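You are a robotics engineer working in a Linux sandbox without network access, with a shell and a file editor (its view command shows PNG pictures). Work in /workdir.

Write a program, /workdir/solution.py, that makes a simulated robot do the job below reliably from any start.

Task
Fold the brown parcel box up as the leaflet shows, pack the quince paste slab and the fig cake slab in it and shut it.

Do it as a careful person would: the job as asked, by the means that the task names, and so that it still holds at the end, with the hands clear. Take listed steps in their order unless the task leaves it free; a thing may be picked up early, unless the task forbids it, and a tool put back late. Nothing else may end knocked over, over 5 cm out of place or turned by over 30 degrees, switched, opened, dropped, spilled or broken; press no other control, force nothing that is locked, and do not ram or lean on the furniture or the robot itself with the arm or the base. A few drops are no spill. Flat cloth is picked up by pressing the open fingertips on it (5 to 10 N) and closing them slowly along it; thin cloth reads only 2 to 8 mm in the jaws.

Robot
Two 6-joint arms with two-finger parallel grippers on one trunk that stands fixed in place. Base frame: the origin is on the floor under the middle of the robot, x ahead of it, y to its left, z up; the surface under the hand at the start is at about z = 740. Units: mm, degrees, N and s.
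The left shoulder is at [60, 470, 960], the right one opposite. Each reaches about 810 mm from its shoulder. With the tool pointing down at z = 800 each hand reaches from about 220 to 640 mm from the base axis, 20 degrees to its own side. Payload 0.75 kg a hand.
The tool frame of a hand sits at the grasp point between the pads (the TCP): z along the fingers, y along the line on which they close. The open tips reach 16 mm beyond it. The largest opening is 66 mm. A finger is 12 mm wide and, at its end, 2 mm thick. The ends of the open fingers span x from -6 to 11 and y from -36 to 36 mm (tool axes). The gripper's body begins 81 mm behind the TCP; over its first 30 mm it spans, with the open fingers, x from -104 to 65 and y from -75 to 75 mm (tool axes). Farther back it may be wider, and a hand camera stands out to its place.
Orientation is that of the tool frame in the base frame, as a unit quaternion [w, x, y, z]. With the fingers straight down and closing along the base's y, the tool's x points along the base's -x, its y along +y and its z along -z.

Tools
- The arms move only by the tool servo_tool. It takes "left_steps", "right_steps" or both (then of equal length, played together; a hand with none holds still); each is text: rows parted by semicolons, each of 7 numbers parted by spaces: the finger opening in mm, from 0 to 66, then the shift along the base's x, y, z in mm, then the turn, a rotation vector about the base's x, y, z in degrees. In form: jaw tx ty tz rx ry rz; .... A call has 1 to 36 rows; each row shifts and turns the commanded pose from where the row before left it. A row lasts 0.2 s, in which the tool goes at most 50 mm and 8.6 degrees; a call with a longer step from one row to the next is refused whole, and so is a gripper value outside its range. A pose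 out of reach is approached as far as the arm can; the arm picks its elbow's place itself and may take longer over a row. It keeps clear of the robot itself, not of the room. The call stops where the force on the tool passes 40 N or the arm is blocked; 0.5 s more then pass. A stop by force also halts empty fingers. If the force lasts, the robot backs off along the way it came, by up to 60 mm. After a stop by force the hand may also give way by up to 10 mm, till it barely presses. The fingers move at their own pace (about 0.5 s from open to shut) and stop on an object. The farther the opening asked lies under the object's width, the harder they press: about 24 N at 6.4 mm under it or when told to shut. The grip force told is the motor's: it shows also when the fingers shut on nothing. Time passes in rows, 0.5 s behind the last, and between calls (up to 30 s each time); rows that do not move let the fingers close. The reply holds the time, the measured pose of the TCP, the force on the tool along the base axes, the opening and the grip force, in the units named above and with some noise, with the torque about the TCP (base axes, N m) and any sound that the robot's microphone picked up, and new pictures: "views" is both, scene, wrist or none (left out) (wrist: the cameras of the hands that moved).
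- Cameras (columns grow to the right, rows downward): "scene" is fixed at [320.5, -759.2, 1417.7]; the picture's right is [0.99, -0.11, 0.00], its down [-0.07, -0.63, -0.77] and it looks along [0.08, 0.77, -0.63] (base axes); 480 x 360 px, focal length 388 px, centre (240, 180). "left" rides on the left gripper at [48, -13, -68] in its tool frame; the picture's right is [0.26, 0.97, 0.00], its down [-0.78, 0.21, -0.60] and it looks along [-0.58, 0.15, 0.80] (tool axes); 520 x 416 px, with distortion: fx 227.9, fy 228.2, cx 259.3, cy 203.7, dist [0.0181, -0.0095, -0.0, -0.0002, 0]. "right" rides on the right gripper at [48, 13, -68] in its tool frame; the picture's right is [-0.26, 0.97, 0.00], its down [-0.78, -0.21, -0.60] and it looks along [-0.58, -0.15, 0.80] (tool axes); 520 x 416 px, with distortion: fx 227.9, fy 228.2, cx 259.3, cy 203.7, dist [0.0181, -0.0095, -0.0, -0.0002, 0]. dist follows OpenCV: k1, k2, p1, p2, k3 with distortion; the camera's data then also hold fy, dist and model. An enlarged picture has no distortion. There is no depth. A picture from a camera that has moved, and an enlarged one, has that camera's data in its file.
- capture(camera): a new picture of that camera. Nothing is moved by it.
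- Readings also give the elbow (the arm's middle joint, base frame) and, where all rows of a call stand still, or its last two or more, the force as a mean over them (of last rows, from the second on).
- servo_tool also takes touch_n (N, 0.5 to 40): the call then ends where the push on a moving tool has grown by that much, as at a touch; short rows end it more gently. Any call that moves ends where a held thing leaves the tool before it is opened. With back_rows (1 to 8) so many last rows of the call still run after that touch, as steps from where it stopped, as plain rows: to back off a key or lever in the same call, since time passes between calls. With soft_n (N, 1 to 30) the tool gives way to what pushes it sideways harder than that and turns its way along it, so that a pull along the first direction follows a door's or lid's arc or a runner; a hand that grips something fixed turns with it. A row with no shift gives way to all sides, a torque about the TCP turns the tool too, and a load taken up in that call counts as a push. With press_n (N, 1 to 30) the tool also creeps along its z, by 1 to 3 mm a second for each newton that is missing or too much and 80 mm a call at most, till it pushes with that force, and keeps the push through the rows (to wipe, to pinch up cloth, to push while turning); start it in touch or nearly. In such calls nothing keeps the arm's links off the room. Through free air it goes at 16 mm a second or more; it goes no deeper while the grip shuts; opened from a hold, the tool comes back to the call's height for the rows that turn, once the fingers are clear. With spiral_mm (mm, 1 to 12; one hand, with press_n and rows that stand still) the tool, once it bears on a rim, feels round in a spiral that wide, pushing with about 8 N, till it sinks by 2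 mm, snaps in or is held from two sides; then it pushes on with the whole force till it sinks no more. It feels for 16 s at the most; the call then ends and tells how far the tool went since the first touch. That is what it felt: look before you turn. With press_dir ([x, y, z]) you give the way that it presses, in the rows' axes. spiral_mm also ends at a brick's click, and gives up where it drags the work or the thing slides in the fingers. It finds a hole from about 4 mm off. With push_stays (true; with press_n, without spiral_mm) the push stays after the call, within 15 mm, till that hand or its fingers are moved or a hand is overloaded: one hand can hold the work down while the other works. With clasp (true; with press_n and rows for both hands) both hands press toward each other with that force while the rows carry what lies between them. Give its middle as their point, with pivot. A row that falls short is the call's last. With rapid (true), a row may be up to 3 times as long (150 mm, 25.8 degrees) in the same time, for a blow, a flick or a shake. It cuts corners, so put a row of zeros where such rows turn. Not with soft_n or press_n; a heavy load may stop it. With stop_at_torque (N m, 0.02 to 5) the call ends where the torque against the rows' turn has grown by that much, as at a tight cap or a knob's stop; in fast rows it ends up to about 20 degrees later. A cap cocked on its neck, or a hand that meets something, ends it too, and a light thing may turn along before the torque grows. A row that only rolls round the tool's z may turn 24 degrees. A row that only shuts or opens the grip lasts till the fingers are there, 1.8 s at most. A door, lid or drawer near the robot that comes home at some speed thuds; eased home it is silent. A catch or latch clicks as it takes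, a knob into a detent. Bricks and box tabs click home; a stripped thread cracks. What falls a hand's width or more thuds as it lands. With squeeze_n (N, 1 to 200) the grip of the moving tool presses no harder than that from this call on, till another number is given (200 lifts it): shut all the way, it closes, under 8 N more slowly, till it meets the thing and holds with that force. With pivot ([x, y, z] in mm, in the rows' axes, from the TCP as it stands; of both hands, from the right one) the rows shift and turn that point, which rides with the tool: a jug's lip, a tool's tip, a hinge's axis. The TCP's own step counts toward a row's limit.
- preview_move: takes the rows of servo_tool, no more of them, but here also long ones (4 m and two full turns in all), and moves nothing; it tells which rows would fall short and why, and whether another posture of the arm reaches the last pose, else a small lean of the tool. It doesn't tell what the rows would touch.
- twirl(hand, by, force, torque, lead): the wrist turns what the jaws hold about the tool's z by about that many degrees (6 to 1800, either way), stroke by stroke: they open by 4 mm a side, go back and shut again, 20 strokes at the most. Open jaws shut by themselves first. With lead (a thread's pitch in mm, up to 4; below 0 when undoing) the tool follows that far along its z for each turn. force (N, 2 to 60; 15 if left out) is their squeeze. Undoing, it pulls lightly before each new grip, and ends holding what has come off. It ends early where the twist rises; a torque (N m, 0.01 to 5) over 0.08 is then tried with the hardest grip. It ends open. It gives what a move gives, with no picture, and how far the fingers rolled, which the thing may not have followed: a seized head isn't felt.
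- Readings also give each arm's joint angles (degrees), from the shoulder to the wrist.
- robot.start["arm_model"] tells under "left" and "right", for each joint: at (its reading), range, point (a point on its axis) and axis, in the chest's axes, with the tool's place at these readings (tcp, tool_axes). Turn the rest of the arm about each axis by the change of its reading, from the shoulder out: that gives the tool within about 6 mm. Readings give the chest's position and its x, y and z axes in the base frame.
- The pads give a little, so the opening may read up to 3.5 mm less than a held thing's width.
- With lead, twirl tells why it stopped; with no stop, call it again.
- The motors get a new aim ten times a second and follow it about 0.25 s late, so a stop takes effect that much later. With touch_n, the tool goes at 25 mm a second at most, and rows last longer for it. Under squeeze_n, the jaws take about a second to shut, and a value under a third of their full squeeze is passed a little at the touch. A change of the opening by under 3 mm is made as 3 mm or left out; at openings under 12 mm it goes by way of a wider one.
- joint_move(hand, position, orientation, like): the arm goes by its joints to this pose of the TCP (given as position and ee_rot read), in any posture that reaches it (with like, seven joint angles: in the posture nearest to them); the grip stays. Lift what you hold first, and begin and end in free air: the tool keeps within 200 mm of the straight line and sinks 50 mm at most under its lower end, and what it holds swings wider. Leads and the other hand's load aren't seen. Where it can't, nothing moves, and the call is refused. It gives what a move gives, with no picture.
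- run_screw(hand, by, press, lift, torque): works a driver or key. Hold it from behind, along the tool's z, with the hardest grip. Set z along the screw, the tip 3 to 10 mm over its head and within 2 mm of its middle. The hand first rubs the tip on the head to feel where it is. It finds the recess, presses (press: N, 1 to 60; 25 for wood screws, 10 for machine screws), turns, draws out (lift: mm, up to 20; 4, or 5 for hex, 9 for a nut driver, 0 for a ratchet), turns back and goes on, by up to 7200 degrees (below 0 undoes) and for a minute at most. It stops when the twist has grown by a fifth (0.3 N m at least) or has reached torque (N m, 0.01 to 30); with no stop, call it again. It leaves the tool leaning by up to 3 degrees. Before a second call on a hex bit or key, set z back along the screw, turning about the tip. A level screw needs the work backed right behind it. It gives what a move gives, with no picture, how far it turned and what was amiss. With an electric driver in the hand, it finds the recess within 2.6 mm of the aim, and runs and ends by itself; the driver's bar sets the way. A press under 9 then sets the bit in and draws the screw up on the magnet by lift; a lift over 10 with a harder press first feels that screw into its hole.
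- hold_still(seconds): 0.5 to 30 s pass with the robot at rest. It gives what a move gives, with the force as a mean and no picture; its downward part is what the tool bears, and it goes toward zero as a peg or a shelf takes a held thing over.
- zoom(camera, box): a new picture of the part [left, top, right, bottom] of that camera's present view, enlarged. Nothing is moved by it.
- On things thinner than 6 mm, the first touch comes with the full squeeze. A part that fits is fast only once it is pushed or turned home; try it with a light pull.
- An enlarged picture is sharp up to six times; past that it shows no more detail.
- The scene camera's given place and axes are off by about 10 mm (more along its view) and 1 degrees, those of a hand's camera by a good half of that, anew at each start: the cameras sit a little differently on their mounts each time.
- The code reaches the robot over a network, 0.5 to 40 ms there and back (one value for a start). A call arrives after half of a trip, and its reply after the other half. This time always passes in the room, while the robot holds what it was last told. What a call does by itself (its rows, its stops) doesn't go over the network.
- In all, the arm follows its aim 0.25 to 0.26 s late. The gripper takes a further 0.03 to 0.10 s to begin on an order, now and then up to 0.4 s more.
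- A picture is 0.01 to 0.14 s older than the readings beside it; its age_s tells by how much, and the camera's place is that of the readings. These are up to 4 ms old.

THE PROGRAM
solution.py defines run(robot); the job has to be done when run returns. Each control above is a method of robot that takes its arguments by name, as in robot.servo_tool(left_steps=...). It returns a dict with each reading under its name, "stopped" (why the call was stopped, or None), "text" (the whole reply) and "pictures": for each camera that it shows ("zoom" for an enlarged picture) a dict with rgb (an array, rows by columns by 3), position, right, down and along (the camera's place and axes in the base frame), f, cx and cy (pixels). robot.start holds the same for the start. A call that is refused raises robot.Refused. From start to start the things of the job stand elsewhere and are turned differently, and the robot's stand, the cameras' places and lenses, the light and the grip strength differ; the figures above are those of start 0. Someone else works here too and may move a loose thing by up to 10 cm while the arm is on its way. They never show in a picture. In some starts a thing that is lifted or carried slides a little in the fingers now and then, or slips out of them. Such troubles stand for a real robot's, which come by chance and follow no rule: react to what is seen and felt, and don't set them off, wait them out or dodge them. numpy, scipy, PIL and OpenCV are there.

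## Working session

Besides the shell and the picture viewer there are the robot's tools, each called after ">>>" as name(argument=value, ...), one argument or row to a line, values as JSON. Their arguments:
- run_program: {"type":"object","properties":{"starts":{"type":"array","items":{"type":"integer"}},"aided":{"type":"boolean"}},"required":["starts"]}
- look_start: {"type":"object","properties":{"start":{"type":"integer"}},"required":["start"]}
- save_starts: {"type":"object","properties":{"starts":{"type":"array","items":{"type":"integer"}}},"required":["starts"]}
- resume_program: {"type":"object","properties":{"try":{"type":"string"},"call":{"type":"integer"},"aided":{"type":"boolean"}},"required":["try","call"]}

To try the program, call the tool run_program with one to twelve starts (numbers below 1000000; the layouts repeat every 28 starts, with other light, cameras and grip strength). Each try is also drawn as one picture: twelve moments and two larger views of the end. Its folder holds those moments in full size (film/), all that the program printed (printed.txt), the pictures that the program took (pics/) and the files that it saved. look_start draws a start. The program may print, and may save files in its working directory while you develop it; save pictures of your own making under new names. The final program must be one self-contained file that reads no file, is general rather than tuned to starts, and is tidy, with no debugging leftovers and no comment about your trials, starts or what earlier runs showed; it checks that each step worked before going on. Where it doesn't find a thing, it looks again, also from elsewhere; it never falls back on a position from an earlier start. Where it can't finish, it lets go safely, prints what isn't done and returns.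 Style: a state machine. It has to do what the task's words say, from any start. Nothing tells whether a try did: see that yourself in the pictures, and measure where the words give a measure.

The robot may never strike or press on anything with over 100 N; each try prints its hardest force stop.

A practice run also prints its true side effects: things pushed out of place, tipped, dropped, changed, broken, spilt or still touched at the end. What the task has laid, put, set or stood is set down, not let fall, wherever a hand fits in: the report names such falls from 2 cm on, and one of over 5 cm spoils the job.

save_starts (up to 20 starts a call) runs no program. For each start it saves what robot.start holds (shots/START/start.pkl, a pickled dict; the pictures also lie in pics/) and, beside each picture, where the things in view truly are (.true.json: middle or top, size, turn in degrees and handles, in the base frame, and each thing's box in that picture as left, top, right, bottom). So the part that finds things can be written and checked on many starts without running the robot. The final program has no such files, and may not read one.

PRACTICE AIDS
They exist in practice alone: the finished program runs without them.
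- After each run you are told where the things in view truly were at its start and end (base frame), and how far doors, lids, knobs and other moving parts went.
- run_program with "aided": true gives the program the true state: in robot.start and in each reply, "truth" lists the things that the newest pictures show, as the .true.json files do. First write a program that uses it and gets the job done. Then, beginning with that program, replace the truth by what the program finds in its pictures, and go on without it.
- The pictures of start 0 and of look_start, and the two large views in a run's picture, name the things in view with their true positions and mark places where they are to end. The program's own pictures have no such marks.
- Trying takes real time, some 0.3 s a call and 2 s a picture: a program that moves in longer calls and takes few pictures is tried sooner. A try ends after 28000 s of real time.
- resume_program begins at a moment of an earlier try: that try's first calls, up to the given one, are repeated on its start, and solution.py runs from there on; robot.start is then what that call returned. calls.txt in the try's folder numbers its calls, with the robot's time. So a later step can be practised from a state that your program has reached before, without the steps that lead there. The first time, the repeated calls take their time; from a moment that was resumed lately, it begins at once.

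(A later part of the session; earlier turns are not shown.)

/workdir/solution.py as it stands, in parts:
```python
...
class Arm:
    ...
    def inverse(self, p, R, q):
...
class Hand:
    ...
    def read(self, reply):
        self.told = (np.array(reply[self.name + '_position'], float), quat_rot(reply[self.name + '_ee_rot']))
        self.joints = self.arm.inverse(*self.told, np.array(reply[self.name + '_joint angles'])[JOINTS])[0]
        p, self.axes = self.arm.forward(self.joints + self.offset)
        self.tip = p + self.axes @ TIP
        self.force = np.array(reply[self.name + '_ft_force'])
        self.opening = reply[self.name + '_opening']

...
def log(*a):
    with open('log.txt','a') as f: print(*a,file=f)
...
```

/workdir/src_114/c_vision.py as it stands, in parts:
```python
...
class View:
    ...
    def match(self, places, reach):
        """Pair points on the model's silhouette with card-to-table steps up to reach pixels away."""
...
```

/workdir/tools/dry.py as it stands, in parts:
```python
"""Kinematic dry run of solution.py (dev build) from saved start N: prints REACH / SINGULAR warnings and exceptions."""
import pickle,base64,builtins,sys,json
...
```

```bash
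cd /workdir && for n in 59 62 63 64 65 66 67 68 69 70 71 72; do echo -n "$n: "; grep " f(" runs/114_start$n/log.txt | sed -E 's/^ *(look)?#[0-9]+ ([a-z0-9]+).* f\(([-0-9.]+),([-0-9]+),([-0-9]+)\).*/\1\2:\3/; s/look[0-9]+/L/' | tr '\n' ' ' | sed -E 's/(pinched|twisted|pushed|crimped|level|round)/\U\1/g; s/PINCHED/pi/g; s/TWISTED/tw/g; s/PUSHED/pu/g; s/CRIMPED/cr/g; s/LEVEL/le/g; s/ROUND/ro/g'; echo; done; python3 tools/summ.py 114 64 'fig cake slab packed' | cut -c1-200 | head -12;  python3 tools/summ.py 114 67 'quince paste slab packed' | cut -c1-200 | head -9; python3 tools/summ.py 114 68 'quince paste slab packed' | cut -c1-200 | head -9
```

```text
59: down:4.7 L:4.7 pi:3.7 pi:3.7 tw:3.7 tw:4.4 pu:4.2 pu:3.8 cr:3.8 cr:3.8 L:2.8 L:3.0 pi:3.0 le:3.0 ro:3.0 L:3.0 fork:3.0 60:3.0 pressed:3.3 L:3.3 
62: down:5.3 L:4.3 pi:5.7 pi:5.7 tw:4.7 tw:4.7 pu:4.5 pu:4.1 cr:4.1 cr:4.1 L:3.1 L:3.4 pi:3.4 le:3.4 ro:3.4 L:3.4 fork:3.4 60:3.4 pressed:3.7 L:3.7 
63: down:4.4 L:4.4 pi:4.4 pi:4.4 tw:4.4 tw:4.0 pu:4.4 pu:4.0 cr:3.4 cr:3.4 L:4.0 L:3.0 pi:3.0 le:3.0 ro:3.0 L:4.0 fork:4.0 60:4.0 pressed:4.4 L:4.4 
64: down:4.7 L:4.7 pi:4.7 pi:4.7 tw:4.7 tw:4.3 pu:4.1 pu:4.7 cr:3.7 cr:3.7 L:3.7 L:4.0 pi:4.0 le:4.0 ro:4.0 L:4.0 fork:4.0 60:4.0 pressed:4.0 L:4.0 
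65: down:3.4 L:3.4 pi:5.0 pi:5.0 tw:4.0 tw:4.6 pu:4.0 pu:3.0 cr:3.6 cr:3.6 L:3.0 L:3.0 L:2.9 pi:2.5 le:2.5 ro:2.5 L:2.9 fork:2.9 60:2.9 pressed:3.2 L:3.2 
66: down:4.1 L:4.1 pi:4.1 pi:4.1 tw:4.1 tw:3.7 pu:4.1 pu:3.7 cr:3.1 cr:3.1 L:2.7 L:3.6 pi:3.6 le:3.6 ro:3.6 L:3.6 fork:3.6 60:3.6 pressed:2.0 L:2.0 
67: down:4.2 L:4.2 pi:3.2 pi:3.2 tw:3.8 tw:3.8 pu:3.7 pu:3.3 cr:4.2 cr:4.2 L:3.2 L:2.8 pi:3.8 le:3.8 ro:3.8 L:3.8 fork:3.8 60:3.8 pressed:3.2 L:3.3 
68: down:4.4 L:4.4 pi:5.0 pi:5.0 tw:4.0 tw:4.4 pu:3.8 pu:3.4 cr:3.4 cr:3.4 L:4.4 L:4.6 pi:4.6 le:4.6 ro:4.6 L:3.6 fork:3.6 60:3.6 pressed:5.0 L:5.0 
69: down:4.0 L:4.0 pi:4.0 pi:4.0 tw:5.0 tw:3.0 pu:3.4 pu:2.4 cr:3.0 cr:3.0 L:3.0 L:0.8 pi:0.8 le:0.8 ro:0.8 L:0.8 fork:0.8 60:1.8 pressed:1.7 L:1.7 
70: down:4.0 L:4.0 pi:5.0 pi:5.0 tw:4.0 tw:4.0 pu:4.4 pu:3.0 cr:4.0 cr:4.0 L:3.6 L:4.0 pi:4.0 le:4.0 ro:4.0 L:4.0 fork:4.0 60:4.0 pressed:3.4 L:3.4 
71: down:4.4 L:4.7 pi:3.7 pi:3.7 tw:4.4 tw:4.4 pu:4.8 pu:3.4 cr:4.4 cr:4.4 L:3.4 L:3.2 pi:3.7 le:3.1 ro:3.1 L:2.8 fork:2.8 60:2.8 pressed:3.1 L:3.1 
72: down:3.4 L:2.4 pi:3.4 pi:3.4 tw:2.7 tw:1.7 pu:2.6 pu:0.6 cr:1.2 cr:1.2 L:0.3 L:1.0 pi:1.0 le:1.0 ro:1.0 L:1.0 fork:1.0 60:1.0 pressed:0.4 L:0.4 
== #318 t=552 fig cake slab packed 1
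   MOVED fig [430 -408 750] [492 -367 750] -31.0 0
   slab {'fig cake slab': array([482., -371., 148])} [492.0, -367.0, 750.0] -31.0
   slab {'fig cake slab': array([482.4, -370.7, 148 ])} [492.0, -367.0, 750.0] -31.0
#326 gripped [1.5 2.4 -0.7] [-3 -2 1] [6 -5 1] 43.9 T[347,4,741 y0 t0] q(11.0,33,1)
NOTE#327 stopped in row 3 (right hand): the held thing left the tool; the commanded pose is now the []
HITCH the fig cake slab is not in the fingers
  look#334 595 x=341.6/347.0 y=1.9/4.0 yaw=-0.0/0.0 q(11.0,33,1)
== #341 t=584 fig cake slab packed 2
   slab {'fig cake slab': array([484.5, -369.4, 147.2])} [494.0, -365.0, 750.0] -32.0
#347 gripped [-1.2 -0.2 -1 ] [-2 -1 1] [-4 7 -3] 43.9 T[347,4,741 y0 t0] q(11.0,33,1)
   MOVED fig [493 -366 750] [492 -367 766] -32.0 0
== #294 t=520 quince paste slab packed 1
   slab {'quince paste slab': array([418.4, 410.2, 29.9])} [416.0, 410.0, 750.0] 29.0
#300 gripped [3.8 -0.7 0.7] [-4 1 2] [2 2 -2] 49.8 T[344,2,741 y1 t0] rfe=90
   MOVED qui [417 408 751] [417 408 767] 29.0 0
   MOVED qui [417 408 767] [396 366 750] 14.0 0
NOTE#302 stopped in row 6 (left hand): the held thing left the tool; the commanded pose is now the []
HITCH the quince paste slab is not in the fingers
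  look#308 510 x=345.1/344.0 y=2.7/2.0 yaw=1.0/1.0 rfe=92.1/89.5~2
== #308 t=545 quince paste slab packed 2
== #289 t=506 quince paste slab packed 1
   slab {'quince paste slab': array([423.2, 411.8, 30.3])} [420.0, 412.0, 750.0] -150.0
#295 gripped [-0.2 -1.2 -1.3] [-2 0 2] [6 5 1] 49.9 T[341,-2,741 y0 t0] rfe=90
NOTE#296 stopped in row 3 (left hand): the held thing left the tool; the commanded pose is now the []
NOTE#298 stopped in row 1 (left hand): the held thing left the tool; the commanded pose is now the []
HITCH the quince paste slab is not in the fingers
  look#304 632 x=345.1/341.0 y=-1.0/-2.0 yaw=-0.0/0.0 rfe=92.8/89.5~2
== #304 t=532 quince paste slab packed 2
   slab {'quince paste slab': array([422.9, 413.7, 32.7])} [420.0, 414.0, 750.0] -148.0
```

```bash
cd /workdir && cat > /tmp/s.py <<'EOF'
import re,glob,pickle,numpy as np
G={}; exec(open('solution.py').read(),G)
for d in sorted(glob.glob('runs/11[04]_*')):
    L=open(d+'/log.txt').read(); i=L.index('quince paste slab packed'); L=L[i:]
    q=re.search(r'down .*q\(([^)]*)\)',L); 
    j=L.rindex('fig cake slab packed'); F=L[j:]
    g=re.search(r'gripped .*T\[([^\]]*)\]',F); dn=re.search(r'down .*T\[([^\]]*)\].*f\(([^)]*)\)',F)
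    out=''
    for tag in ('wings_in','flap_bent','lid_shut'):
        st=pickle.load(open(sorted(glob.glob(d+f'/state_*_{tag}.pkl'))[0],'rb')); b=st[0]['box']; s=st[0]['slabs']['fig cake slab']; T=st[4]
        u=(G['rotv']([0,0,b['yaw']]).T@np.r_[s[0]-b['x'],s[1]-b['y'],0])[0]
        ut=(G['rotv']([0,0,T['box']['yaw']+90]).T@(np.array(T['fig cake slab']['centre'])-T['box']['centre']))[0]
        out+=f' {u:5.1f}/{ut:4.1f}'
    print(d[5:],'q',q and q[1],'| box',g[1][:14],'->',dn[1][:14],'f',dn[2],'|',out)
EOF
python3 /tmp/s.py; grep -n "SLABS =" -A3 src/*.py
```

```text
110_start29 q 9.4,37,0 | box 341,6,741 y-2  -> 344,5,741 y-1  f 4.6,-37,-1 |    5.1/ 4.6   3.6/ 2.3   3.1/ 1.7
110_start51 q 11.2,35,-1 | box 336,6,741 y1 t -> 341,6,741 y3 t f 4.2,-34,-2 |    4.9/ 4.2   3.7/ 2.6   3.7/ 2.8
110_start52 q 10.6,32,0 | box 338,0,741 y1 t -> 343,0,741 y3 t f 3.0,-39,-2 |    4.7/ 4.0   4.0/ 3.0   3.6/ 3.0
110_start53 q 10.0,35,0 | box 343,6,741 y0 t -> 347,6,741 y1 t f 5.3,-38,-1 |    5.4/ 4.3   3.6/ 3.4   3.6/ 3.1
110_start54 q 11.1,33,0 | box 343,2,741 y2 t -> 346,1,741 y3 t f 3.1,-37,-1 |    3.6/ 3.1   2.8/ 1.5   3.0/ 3.0
110_start55 q 10.6,32,0 | box 349,-4,741 y1  -> 354,-4,741 y2  f 3.8,-35,-1 |    5.1/ 3.8   3.6/ 3.2   3.3/ 2.2
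110_start56 q 10.6,33,-1 | box 340,3,741 y0 t -> 345,2,741 y3 t f 3.1,-36,-2 |    3.8/ 3.1   2.5/ 1.7   2.2/ 1.4
110_start57 q 11.0,36,-1 | box 339,4,741 y-2  -> 343,3,741 y-1  f 4.7,-38,-1 |    5.2/ 3.7   4.2/ 3.3   3.7/ 2.7
110_start58 q 11.0,31,0 | box 344,0,741 y0 t -> 352,-1,741 y2  f 2.7,-38,-3 |    3.8/ 3.7   2.3/ 1.1   2.5/ 1.0
110_start59 q 9.6,36,0 | box 342,1,741 y-1  -> 346,1,741 y1 t f 4.3,-38,-2 |    5.2/ 4.3   4.5/ 3.4   4.3/ 3.0
110_start60 q 10.0,36,0 | box 341,1,741 y0 t -> 347,0,741 y2 t f 4.7,-36,-2 |    5.2/ 4.7   3.9/ 3.2   2.7/ 3.8
110_start61 q 7.8,33,0 | box 346,-3,741 y-2 -> 352,-4,741 y0  f 3.0,-37,-3 |    4.7/ 3.0   2.2/ 1.6   2.3/ 1.0
114_start59 q 11.0,33,1 | box 343,-1,741 y0  -> 347,-2,741 y2  f 4.7,-36,-2 |    5.2/ 4.7   4.0/ 2.8   3.9/ 3.0
114_start62 q 8.6,35,1 | box 345,4,741 y1 t -> 351,5,741 y1 t f 5.3,-38,0 |    5.6/ 4.3   4.4/ 3.1   4.0/ 3.4
114_start63 q 10.0,35,0 | box 339,4,741 y-1  -> 344,3,741 y1 t f 4.4,-35,-2 |    5.1/ 4.4   4.3/ 4.0   4.3/ 4.0
114_start64 q 11.6,34,0 | box 347,4,741 y0 t -> 352,4,741 y2 t f 4.7,-37,-2 |    5.3/ 4.7   4.1/ 3.7   4.4/ 4.0
114_start65 q 9.0,34,0 | box 335,4,741 y-1  -> 340,3,741 y1 t f 3.4,-36,-2 |    5.3/ 3.4   4.3/ 3.0   3.7/ 2.9
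114_start66 q 11.6,35,0 | box 345,-2,741 y0  -> 350,-3,741 y3  f 4.1,-37,-2 |    5.3/ 4.1   4.4/ 2.7   4.3/ 3.6
114_start67 q 10.6,34,-1 | box 345,2,741 y1 t -> 350,2,741 y3 t f 4.2,-34,-2 |    5.0/ 4.2   4.4/ 3.2   4.3/ 3.8
114_start68 q 10.0,33,0 | box 342,-2,741 y0  -> 345,-2,741 y1  f 4.4,-34,-1 |    4.9/ 4.4   4.6/ 4.4   4.4/ 3.6
114_start69 q 9.4,35,0 | box 337,-1,741 y-2 -> 342,-2,741 y0  f 4.0,-36,-2 |    4.9/ 4.0   3.3/ 3.0   2.6/ 0.8
114_start70 q 9.4,35,-1 | box 337,-3,741 y-2 -> 342,-3,741 y0  f 4.0,-36,-1 |    5.5/ 4.0   4.2/ 3.6   4.9/ 4.0
114_start71 q 11.0,31,0 | box 352,2,741 y0 t -> 356,2,741 y1 t f 4.4,-36,0 |    5.6/ 4.7   4.3/ 3.4   4.3/ 2.8
114_start72 q 10.0,33,-1 | box 347,1,741 y-1  -> 353,1,741 y1 t f 3.4,-36,-1 |    3.6/ 2.4   1.5/ 0.3   1.9/ 1.0
src/c_vision.py:232:SLABS = ('quince paste slab', 'fig cake slab')
src/c_vision.py-233-SLAB_TOP = 21
src/c_vision.py-234-REACH = 700  # nothing farther ahead than this can be picked up
src/c_vision.py-235-ROUND_LABEL = np.array([(s * u, t * v, 0) for u, v in ((36, 4), (36, 14), (20, 19), (7, 19)) for s in (1, -1) for t in (1, -1)])
```

```bash
cd /workdir && head -12 runs/110_start55/log.txt | cut -c1-330; grep -c "box found" runs/1[01][0457]_*/log.txt | grep -v ":1$" | grep -v ":0$"; grep -h "^calibrated" runs/1[01][0457]_*/log.txt | awk '{print $2,$3}' | sort -k2 -n | tr '\n' ';'
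```

```text
== #0 t=0 box found 1
calibrated 17 10.36 [ 1.5  0.5 -0.4 -5.8  1.6 -0.3 -5.3 -4.4  3.7 -0.5  0.6  0. ] [ 0.5  0.1 -0.3 -0.5  0.1  1.7 11.9  2.4 -3.   0.2 -0.3  0.1] [-1.7 13.3  4.8  0.6 -0.2  1.4]
calibrated 17 10.52 [ 1.5  0.5 -0.5 -5.8  1.6 -0.4 -5.2 -4.5  3.5 -0.5  0.5  0. ] [ 0.6  0.1 -0.3 -0.5  0.1  1.7 11.9  2.5 -2.9  0.2 -0.3  0.1] [-1.8 12.5  4.4  0.6 -0.2  1.4]
== #12 t=20 box found 2
calibrated 17 0.56 [ 1.4  0.7 -0.6 -5.8  1.8 -0.3 -4.6 -3.3  3.1 -0.3  0.3  0. ] [ 0.7  0.1 -0.4 -0.5  0.1  1.7 12.1  3.2 -2.2  0.2 -0.3  0.1] [-1.7 14.1  3.9  0.6 -0.2  1.5]
calibrated 17 0.55 [ 1.4  0.7 -0.6 -5.8  1.8 -0.4 -4.6 -3.3  3.1 -0.3  0.3  0. ] [ 0.7  0.1 -0.4 -0.5  0.1  1.7 12.1  3.2 -2.2  0.2 -0.3  0.1] [-1.6 14.1  4.   0.6 -0.2  1.5]
  look#28 507 x=292.2/293.0 y=-135.7/-139.0 yaw=-8.2/-9.0  
== #28 t=52 quince paste slab out of the way 1
   MOVED qui [508 264 750] [447 296 750] 55.0 0
   slab {} [447.0, 296.0, 750.0] 55.0
HITCH the quince paste slab is not where it was
  look#37 497 x=292.1/293.0 y=-135.8/-139.0 yaw=-8.2/-9.0  
runs/110_start55/log.txt:2
17 0.19;17 0.22;17 0.22;17 0.22;17 0.23;17 0.23;17 0.24;17 0.24;17 0.24;17 0.24;17 0.25;17 0.25;17 0.25;17 0.25;17 0.25;17 0.25;17 0.25;17 0.26;17 0.26;17 0.26;17 0.26;17 0.26;17 0.26;17 0.27;17 0.27;17 0.27;17 0.27;17 0.27;17 0.27;17 0.28;17 0.28;17 0.28;17 0.28;17 0.28;17 0.28;17 0.28;17 0.28;17 0.28;17 0.29;17 0.29;17 0.29;17 0.29;17 0.29;17 0.29;17 0.29;17 0.29;17 0.29;17 0.29;17 0.3;17 0.3;17 0.3;17 0.3;17 0.3;17 0.3;17 0.3;17 0.3;17 0.31;17 0.31;17 0.31;17 0.31;17 0.31;17 0.31;16 0.32;17 0.32;17 0.32;17 0.33;17 0.33;17 0.33;17 0.33;17 0.33;17 0.33;17 0.33;17 0.34;17 0.34;17 0.34;17 0.34;17 0.34;17 0.35;17 0.35;17 0.35;17 0.36;17 0.36;17 0.36;17 0.36;17 0.37;17 0.37;17 0.37;17 0.37;17 0.38;17 0.38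;17 0.38;17 0.38;17 0.38;17 0.39;17 0.39;17 0.4;17 0.4;17 0.4;17 0.4;17 0.4;17 0.4;17 0.4;17 0.41;17 0.42;17 0.42;17 0.42;17 0.43;17 0.43;17 0.44;17 0.45;17 0.45;17 0.46;17 0.47;17 0.47;17 0.55;17 0.56;17 10.36;17 10.52;
```

```bash
cd /workdir && cat src/a_math.py; sed -n '1,/^def postures/p' src/c_vision.py; sed -n '/^def search_blank/,$p' src/c_vision.py
```

```text
import re
from collections import Counter, namedtuple
from functools import partial

import cv2
import numpy as np
from scipy.spatial.transform import Rotation

TABLE = 740.0
HANDS = ('left', 'right')
SIDE = {'left': 1, 'right': -1}
TIP = np.array([3.5, 0.0, 16.5])  # middle of the fingertips' ends, from the TCP, in tool axes
UP = np.array([0.0, 0.0, 1.0])


def unit(v):
    v = np.asarray(v, float)
    return v / np.linalg.norm(v)


def sind(a):
    return np.sin(np.radians(a))


def cosd(a):
    return np.cos(np.radians(a))


def rotv(v):
    """Rotation matrix of a rotation vector in degrees."""
    return cv2.Rodrigues(np.radians(np.asarray(v, float)))[0]


def log_rot(R):
    """Rotation vector, in degrees, of a rotation matrix."""
    return np.degrees(Rotation.from_matrix(R).as_rotvec())


def quat_rot(q):
    return Rotation.from_quat([q[1], q[2], q[3], q[0]]).as_matrix()


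def frame(z, x=None, y=None):
    """Tool axes with the given z, and x or y as near as can be to the one given."""
    z = unit(z)
    if x is not None:
        x = unit(np.asarray(x, float) - z * np.dot(x, z))
        y = np.cross(z, x)
    else:
        y = unit(np.asarray(y, float) - z * np.dot(y, z))
        x = np.cross(y, z)
    return np.column_stack([x, y, z])


def nearest_rotation(M):
    U, _, V = np.linalg.svd(M)
    return U @ V


# ---------------------------------------------------------------- seeing

TABLE_COLOUR = np.array([150, 168, 186], np.float32)


def white_balance(rgb):
    """Gains that give the table top, the bluest of the bright things in a picture, its usual colour."""
    pixels = cv2.blur(rgb, (3, 3))[::4, ::4].reshape(-1, 3).astype(np.float32)
    pixels = pixels[pixels.sum(1) > 0.6 * np.percentile(pixels.sum(1), 85)]
    warm = (pixels[:, 0] - pixels[:, 2]) / pixels.sum(1)
    return TABLE_COLOUR / np.median(pixels[warm < np.percentile(warm, 15) + 0.04], axis=0)


class View:
    """One picture, freed of distortion, with the camera's pose (R, p) and simple colour maps."""

    def __init__(self, picture, camera, gains):
        self.camera = camera
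        self.f = float(picture['f'])
        self.centre = np.array([picture['cx'], picture['cy']], float)
        self.rgb = picture['rgb']
        if picture.get('dist') is not None:
            K = np.array([[self.f, 0, self.centre[0]], [0, picture['fy'], self.centre[1]], [0, 0, 1]])
            square = K.copy()
            square[1, 1] = self.f
            self.rgb = cv2.undistort(self.rgb, K, np.asarray(picture['dist'], float), None, square)
        self.R = nearest_rotation(np.column_stack([picture['right'], picture['down'], picture['along']]))
        self.p = np.array(picture['position'], float)
        self.told = (self.R, self.p)
        self.colour = cv2.GaussianBlur(self.rgb * gains, (0, 0), 0.7)
        r, g, b = cv2.split(self.colour)
        total = r + g + b + 12
        self.warm, self.red, self.contrast = (r - b) / total, (r - g) / total, r - b
        bluish = total[(self.warm < -0.03) & (total > 0.5 * np.percentile(total, 85))]
        self.light = total / (np.median(bluish) if len(bluish) > 2000 else TABLE_COLOUR.sum())
        self.card = ((self.warm > 0.07) & (self.light > 0.27) & (self.red < 0.75 * self.warm)).astype(np.float32)
        self.table = ((self.warm < -0.005) & (self.light > 0.47)).astype(np.float32)

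    def project(self, points, pose=None):
        R, p = pose or (self.R, self.p)
        local = (points - p) @ R
        return self.centre - 0.5 + self.f * local[..., :2] / np.maximum(local[..., 2:], 5), local[..., 2]

    def on_level(self, xy, height):
        """Where the rays through these pixels meet a level plane at that height over the table."""
        rays = np.c_[(xy - self.centre + 0.5) / self.f, np.ones(len(xy))] @ self.R.T
        return (self.p + rays * (TABLE + height - self.p[2]) / np.minimum(rays[:, 2:], -1e-3))[:, :2]

    @staticmethod
    def sample(image, xy):
        xy = xy.astype(np.float32)
        return cv2.remap(image, xy[..., 0], xy[..., 1], cv2.INTER_LINEAR, borderMode=cv2.BORDER_CONSTANT)

    def paint(self, mask, polygon):
        depth = (polygon - self.p) @ self.R[:, 2] - 10
        kept = []
        for i in range(len(polygon)):
            j = (i + 1) % len(polygon)
            if depth[i] > 0:
                kept.append(polygon[i])
            if depth[i] * depth[j] < 0:
                kept.append(polygon[i] + (polygon[j] - polygon[i]) * depth[i] / (depth[i] - depth[j]))
        if len(kept) > 2:
            cv2.fillPoly(mask, [np.round(self.project(np.array(kept))[0] * 8).astype(np.int32)], 1, shift=3)

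    def silhouette(self, places):
        mask = np.zeros(self.warm.shape, np.uint8)
        for name in NAMES:
            for z in (0, CARD):
                self.paint(mask, outline(places, name, z))
        return mask.astype(np.float32)

    def match(self, places, reach):
        """Pair points on the model's silhouette with card-to-table steps up to reach pixels away."""
        def pixels(flat, z):
            return self.project(to_room(places, EDGE_PANEL, np.c_[flat, np.full(len(flat), z)]))

        (under, depth), (over, _), (ahead, _) = pixels(EDGE_AT, 0), pixels(EDGE_AT, CARD), pixels(EDGE_AT + EDGE_DIR, CARD)
        along = ahead - over
        length = np.maximum(np.linalg.norm(along, axis=1), 1e-6)
        normal = np.c_[along[:, 1], -along[:, 0]] / length[:, None]
        mask = self.silhouette(places)
        gap = 2.5 + np.abs(((over - under) * normal).sum(1))[:, None] / 2
        plus, minus = (self.sample(mask, ((under + over) / 2 + s * gap * normal)[None])[0] for s in (1, -1))
        normal *= np.where(plus > minus, -1, 1)[:, None]
        upper = ((over - under) * normal).sum(1) > 0
        edge = np.where(upper[:, None], over, under)
        inside = ((edge > 3) & (edge < np.array(mask.shape[::-1]) - 4)).all(1)
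        index = np.nonzero((np.minimum(plus, minus) < 0.1) & inside & (depth > 20) & (length * depth / self.f > 0.2))[0]
        if not len(index):
            return index, np.zeros((0, 3)), np.zeros((0, 2)), np.zeros((0, 2))
        k = np.arange(-reach - 3, reach + 4)
        line = edge[index, None] + k[None, :, None] * normal[index, None]
        card, table = self.sample(self.card, line) > 0.5, self.sample(self.table, line) > 0.5
        value = self.sample(self.contrast, line)
        clean = card[:, :-6] & card[:, 1:-5] & table[:, 5:-1] & table[:, 6:]
        score = np.where(clean, (value[:, 2:-4] - value[:, 4:-2]) / (1 + (k[3:-3] / reach) ** 2), 0)
        row, best = np.arange(len(index)), score.argmax(1)
        high, low = value[row, best + 1], value[row, best + 5]
        part = sum(np.clip((value[row, best + m] - low) / np.maximum(high - low, 1), 0, 1) for m in (2, 3, 4))
        found = edge[index] + (k[best + 3] - 1.5 + part)[:, None] * normal[index]
        got = score[row, best] > 0
        index = index[got]
        return EDGE_PANEL[index], np.c_[EDGE_AT[index], CARD * upper[index]], found[got], normal[index]

    def misfit(self, places, matches, pose=None):
        panel, points, found, normal = matches
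        return ((self.project(to_room(places, panel, points), pose)[0] - found) * normal).sum(1)


def robust_step(residual, x, sigma, width):
    """One Gauss-Newton step on pixel residuals, with a Cauchy loss and a zero-mean prior on x."""
    r = residual(x)
    J = np.column_stack([(residual(x + 0.02 * e) - r) / 0.02 for e in np.eye(len(x))])
    step = np.zeros(len(x))
    for scale in (3, 3, 1, 1, 1, 1):
        w = 0.25 / width ** 2 / (1 + ((r + J @ step) / (scale * width)) ** 2)
        A = J.T @ (J * w[:, None]) + np.diag(1 / sigma ** 2)
        step = -np.linalg.solve(A, J.T @ (w * r) + x / sigma ** 2)
    return x + step, np.sqrt(np.diag(np.linalg.inv(A)))


def fit_box(box, views, free, camera_sigmas, reaches):
    """Fit the values named in free (name -> prior spread) and each camera's pose to the silhouettes.

    Returns the new box state, the spread left on each value and the number of edge points that agree."""
    keys = list(free)
    sigma = np.r_[[free[k] for k in keys], np.repeat(camera_sigmas, 3)]
    start = [(v.R, v.p) for v in views]

    def state(x):
        return {**box, **{k: box.get(k, 0) + d for k, d in zip(keys, x)}}

    def pose(x, i):
        d = x[len(keys) + 6 * i:][:6]
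        return rotv(d[3:]) @ start[i][0], start[i][1] + d[:3]

    def residual(x):
        places = placed(state(x))
        return np.concatenate([v.misfit(places, v.matches, pose(x, i)) for i, v in enumerate(views)])

    x = np.zeros(len(sigma))
    for reach in reaches:
        places = placed(state(x))
        for v in views:
            v.matches = v.match(places, reach)
        x, spread = robust_step(residual, x, sigma, max(0.8, reach / 4))
        for i, v in enumerate(views):
            v.R, v.p = pose(x, i)
    return state(x), dict(zip(keys, spread)), int((np.abs(residual(x)) < 1.2).sum())


def overlap(box, views):
    """How much more card than table the views show inside the box's silhouette."""
    places = placed(box)
    return sum(float(np.vdot(v.silhouette(places), v.card - v.table)) for v in views)


def climb(box, views):
    """Move the box about until its silhouette covers the most card and the least table."""
    best = overlap(box, views)
    for scale in (24, 8, 3):
        for _ in range(20):
            trials = [{**box, key: box[key] + scale * step} for key in ('x', 'y', 'yaw')
                      for step in ((0.3, -0.3) if key == 'yaw' else (1, -1))]
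            scores = [overlap(trial, views) for trial in trials]
            if max(scores) <= best:
                break
            best, box = max(scores), trials[int(np.argmax(scores))]
    return box


def postures(box, crease, angle):
def search_blank(views):
    """Coarse place of the flat blank: the best overlap of its shape with card-coloured parts of the table."""
    evidence = sum(from_above(v, v.card - v.table, CARD) for v in views).astype(np.float32)
    half = 80
    best = (0, None)
    for yaw in range(-180, 180, 4):
        places = placed({'x': 0, 'y': 0, 'yaw': yaw})
        shape = np.zeros((2 * half + 1,) * 2, np.uint8)
        for name in NAMES:
            cv2.fillPoly(shape, [np.round(outline(places, name, 0)[:, 1::-1] / CELL + half).astype(np.int32)], 1)
        rim = cv2.dilate(shape, np.ones((15, 15), np.uint8))
        score = cv2.matchTemplate(evidence, 2 * shape.astype(np.float32) - rim, cv2.TM_CCORR)
        i, j = np.unravel_index(score.argmax(), score.shape)
        if score[i, j] > max(best[0], 0.25 * shape.sum()):
            best = (score[i, j], {'x': GRID_X[i + half], 'y': GRID_Y[j + half], 'yaw': float(yaw)})
    return best[1]


SLABS = ('quince paste slab', 'fig cake slab')
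SLAB_TOP = 21
REACH = 700  # nothing farther ahead than this can be picked up
ROUND_LABEL = np.array([(s * u, t * v, 0) for u, v in ((36, 4), (36, 14), (20, 19), (7, 19)) for s in (1, -1) for t in (1, -1)])


def pale_patches(view):
    """Outlines of patches that are paler than what lies round them; the first measure tells cream from glare."""
    red, green, blue = cv2.split(view.colour)
    for pale in (3 * green - red - blue, blue):
        palest = cv2.dilate(pale, np.ones((31, 31)))
        for share in (0.8, 0.5, 0.7, 0.6):
            contours, _ = cv2.findContours((pale > share * palest).astype(np.uint8), cv2.RETR_LIST, cv2.CHAIN_APPROX_NONE)
            yield from (contour[:, 0] for contour in contours if cv2.contourArea(contour, True) < -30)


def find_slabs(view, lift=0):
    """Slab name -> (x, y, yaw) of slabs that far over the table, found by the label on an orange or dark brown top."""
    found, (red, _, blue) = {}, cv2.split(view.colour)
    for patch in pale_patches(view):
        points = view.on_level(patch, SLAB_TOP + lift).astype(np.float32)
        (x, y), (long, wide), yaw = cv2.minAreaRect(points)
        if long < wide:
            long, wide, yaw = wide, long, yaw + 90
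        if x > REACH or not (51 < long < 65 and 26 < wide < 37 and cv2.contourArea(cv2.convexHull(points)) > 0.9 * long * wide):
            continue
        on, beside = (view.project(marks @ rotv([0, 0, yaw]).T + [x, y, TABLE + SLAB_TOP + lift])[0][None]
                      for marks in (0.68 * ROUND_LABEL, ROUND_LABEL))
        reds, blues = (view.sample(image, beside) / np.median(view.sample(image, on)) for image in (red, blue))
        if reds.min() > 0 and np.median(blues) < 0.5 and np.median(reds - blues) > 0.03:
            found[SLABS[int(np.median(reds - blues) < 0.35)]] = np.array([x, y, yaw])
    return found
```

```bash
cd /workdir && python3 tools/summ.py 114 69 'left back ear' | cut -c1-260 | head -14; grep -E "^ *(33|34|35|36|37)\b" runs/114_start69/calls.txt | cut -c1-200; grep "HIGH" runs/114_*/log.txt | cut -c6-140
```

```text
== #33 t=53 left back ear in 1
   MOVED box [275 -82 741] [298 -14 741] -94.0 0
NOTE#35 stopped in row 31 (right hand): the force on the tool passed its limit at 41 N (the readin []
HITCH stopped in row 31 (right hand): the force on the tool passed its limit at 41 N (the readings are from after the stop); the commanded pose is now the measured one
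  look#40 540 x=303.8/298.0 y=-11.1/-14.0 yaw=-3.0/-4.0
== #40 t=67 left back ear in 2
   down [1.3 2 1 ]
#48 scooped [0.1 -3.6 4.6] [-6 11 6] [-4 -8 22] 66.1 T[298,-14,742 y-4 t0] lbe=58
#53 peak [0 5.3 -2.5] [-10 15 14] [-3 -3 24] 23.2 T[298,-14,742 y-4 t0] lbe=172
  look#59 579 x=304.8/299.0 y=-11.0/-13.0 yaw=-3.0/-4.0 lbe=90.8/90.9
33 52.9 s zoom
34 56.0 s servo_tool
35 62.8 s servo_tool
36 63.9 s hold_still
37 66.7 s servo_tool
114_start59/log.txt:HIGH#229 right [-14.  -3.  33.] [  0.   0. -20.] [338. -69. 803.] brace close_left
114_start62/log.txt:HIGH#94 left [-7.  9. 29.] [  0.   0. -17.] [397.  43. 743.] fold_over fold_back_ear
114_start62/log.txt:HIGH#230 right [-13.  -2.  32.] [  0.   0. -20.] [337. -70. 802.] brace close_left
114_start64/log.txt:HIGH#233 right [-12.  -3.  30.] [  0.   0. -20.] [331. -65. 802.] brace close_left
114_start65/log.txt:HIGH#231 right [-15.  -2.  35.] [  0.   0. -20.] [334. -69. 804.] brace close_left
114_start66/log.txt:HIGH#35 right [-13. -16.  24.] [  3.   3. -13.] [ 303. -132.  742.] drag bring
114_start68/log.txt:HIGH#145 right [ 4.  3. 31.] [  0.   0. -18.] [413. -15. 745.] hold stand_front
114_start68/log.txt:HIGH#146 right [ 5.  4. 31.] [  0.   0. -18.] [413. -15. 745.] travel fold_over
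114_start72/log.txt:HIGH#211 right [-13.  -0.  29.] [  0.   0. -20.] [335. -69. 802.] brace close_left
```

```bash
cd /workdir && cat > /tmp/m.py <<'EOF'
import re,glob,numpy as np
seen=set()
for f in sorted(glob.glob('runs/*/log.txt')):
    L=open(f).read().splitlines()
    for i,l in enumerate(L[:-1]):
        m=re.match(r' +MOVED (qui|fig) \[(.*?)\] \[(.*?)\]',l)
        if m and L[i+1].startswith('   slab'):
            a,b=(np.array(m[k].split(),float) for k in (2,3)); key=(f.split('start')[1].split('/')[0],m[1])
            if key in seen: continue
            seen.add(key); st=[x for x in L[:i] if x.startswith('==')]
            d=lambda p:np.hypot(p[0]-60,abs(p[1])-470)
            print(key,st[-1][:22] if st else '',a[:2],b[:2],'shift %.0f'%np.linalg.norm(b-a),'from shoulder %.0f -> %.0f'%(d(a),d(b)),'base %.0f'%np.hypot(*b[:2]))
EOF
python3 /tmp/m.py
```

```text
('3', 'fig') == #32 t=49 fig cake s [ 529. -360.] [ 458. -369.] shift 72 from shoulder 482 -> 411 base 588
('14', 'qui') == #16 t=26 quince pas [299. 424.] [297. 349.] shift 75 from shoulder 243 -> 266 base 458
('17', 'fig') == #32 t=51 fig cake s [ 335. -465.] [ 376. -428.] shift 55 from shoulder 275 -> 319 base 570
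('37', 'fig') == #33 t=51 fig cake s [ 474. -324.] [ 515. -355.] shift 51 from shoulder 439 -> 469 base 625
('38', 'fig') == #16 t=27 fig cake s [ 490. -332.] [ 424. -334.] shift 66 from shoulder 452 -> 389 base 540
('50', 'qui') == #268 t=468 quince p [429. 404.] [516. 434.] shift 92 from shoulder 375 -> 457 base 674
('54', 'fig') == #16 t=30 fig cake s [ 587. -351.] [ 653. -406.] shift 86 from shoulder 540 -> 596 base 769
('55', 'qui') == #28 t=52 quince pas [508. 264.] [447. 296.] shift 69 from shoulder 493 -> 424 base 536
('59', 'fig') == #316 t=549 fig cake [ 417. -414.] [ 369. -435.] shift 52 from shoulder 361 -> 311 base 570
('64', 'fig') == #318 t=552 fig cake [ 430. -408.] [ 492. -367.] shift 74 from shoulder 375 -> 444 base 614
('65', 'qui') == #16 t=28 quince pas [500. 290.] [412. 257.] shift 94 from shoulder 475 -> 411 base 486
```

```bash
cd /workdir && cat > /tmp/r.py <<'EOF'
import pickle,sys,glob,json
G={}; exec(open('/workdir/solution.py').read(),G)
import numpy as np
d,hands,arms,rigd,T,n=pickle.load(open('/workdir/runs/110_start59/state_404_lid_shut.pkl','rb'))
a=G['Arm'].__new__(G['Arm']); a.__dict__.update(arms['left']); print(a.points[0])
for tilt in (0,-7,-14,-20,-28):
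  for z in (748,793,843):
    R=G['lean']('left',tilt,0,90); q=hands['left']['q']
    for r in range(400,800,4):
        tip=np.array([a.points[0][0]+r,a.points[0][1],z]); q,m=a.inverse(tip-R@G['TIP'],R,q)
        if m>1: break
    print(tilt,z,r,q.round(0))
D=[]
for f in glob.glob('/workdir/shots/*/pics/000_scene.true.json'):
    for t in json.load(open(f))['things']:
        if 'slab' in t['name']: D.append(round(np.hypot(t['centre'][0]-60,abs(t['centre'][1])-470)))
print(sorted(D))
EOF
python3 /tmp/r.py;  sed -n '/== #16 /,/left back ear/p' runs/110_start54/log.txt | cut -c1-200
```

```text
[ 60.2 470.2 911.7]
0 748 600 [  0.  70.  27.  -0.  82. -90.]
0 793 604 [  0.  70.  15.  -0.  93. -90.]
0 843 600 [  0.  70.   8.  -0. 101. -90.]
-7 748 628 [  0.  70.  25.  -0.  76. -90.]
-7 793 632 [  0.  70.  13.  -0.  87. -90.]
-7 843 628 [  0.  68.  14.  -0.  91. -90.]
-14 748 652 [  0.  70.  28.  -0.  67. -90.]
-14 793 656 [  0.  70.  18.  -0.  77. -90.]
-14 843 656 [  0.  65.  21.  -0.  80. -90.]
-20 748 672 [  0.  70.  30.  -0.  60. -90.]
-20 793 680 [  0.  70.  15.  -0.  72. -90.]
-20 843 676 [  0.  70.   8.  -0.  80. -90.]
-28 748 432 [   1.   26.  125.   60.   -0. -150.]
-28 793 704 [  0.  70.  23.  -0.  59. -90.]
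-28 843 704 [  0.  70.  12.  -0.  69. -90.]
[243, 269, 275, 275, 282, 298, 312, 317, 319, 322, 327, 330, 331, 333, 335, 345, 359, 365, 376, 376, 378, 381, 401, 403, 409, 415, 422, 425, 426, 437, 438, 439, 439, 440, 442, 449, 450, 452, 462, 464, 474, 475, 477, 482, 488, 493, 493, 504, 513, 521, 529, 540, 549, 561, 561, 565]
== #16 t=30 fig cake slab out of the way 1
   MOVED fig [ 587 -351  750] [ 653 -406  750] -97.0 0
   slab {} [653.0, -406.0, 750.0] -97.0
HITCH the fig cake slab is not where it was
  look#25 458 x=320.9/320.0 y=-6.0/-4.0 yaw=-28.3/-28.0  
== #25 t=40 fig cake slab out of the way 2
   slab {'fig cake slab': array([ 651.4, -410.4,   82.1])} [653.0, -406.0, 750.0] -97.0
#31 gripped [ 1.5 -1.   3.8] [-9. -0.  2.] [-3.  5. -3.] 43.8 T[320,-4,741 y-28 t0] 
   MOVED fig [ 653 -406  757] [ 422 -404  780] -29.0 2
   MOVED fig [ 422 -404  780] [ 419 -407  761] -29.0 1
#36 down [ 0.1 -0.3 -0.5] [-4. -3.  5.] [-4.  5. -2.] 43.8 T[320,-4,741 y-28 t0] 
   lies [ 418.8 -409.5  150. ] set() [421.0, -407.0, 750.0]
  look#42 463 x=320.9/320.0 y=-6.0/-4.0 yaw=-28.3/-28.0  
== #42 t=65 left back ear in 1
```

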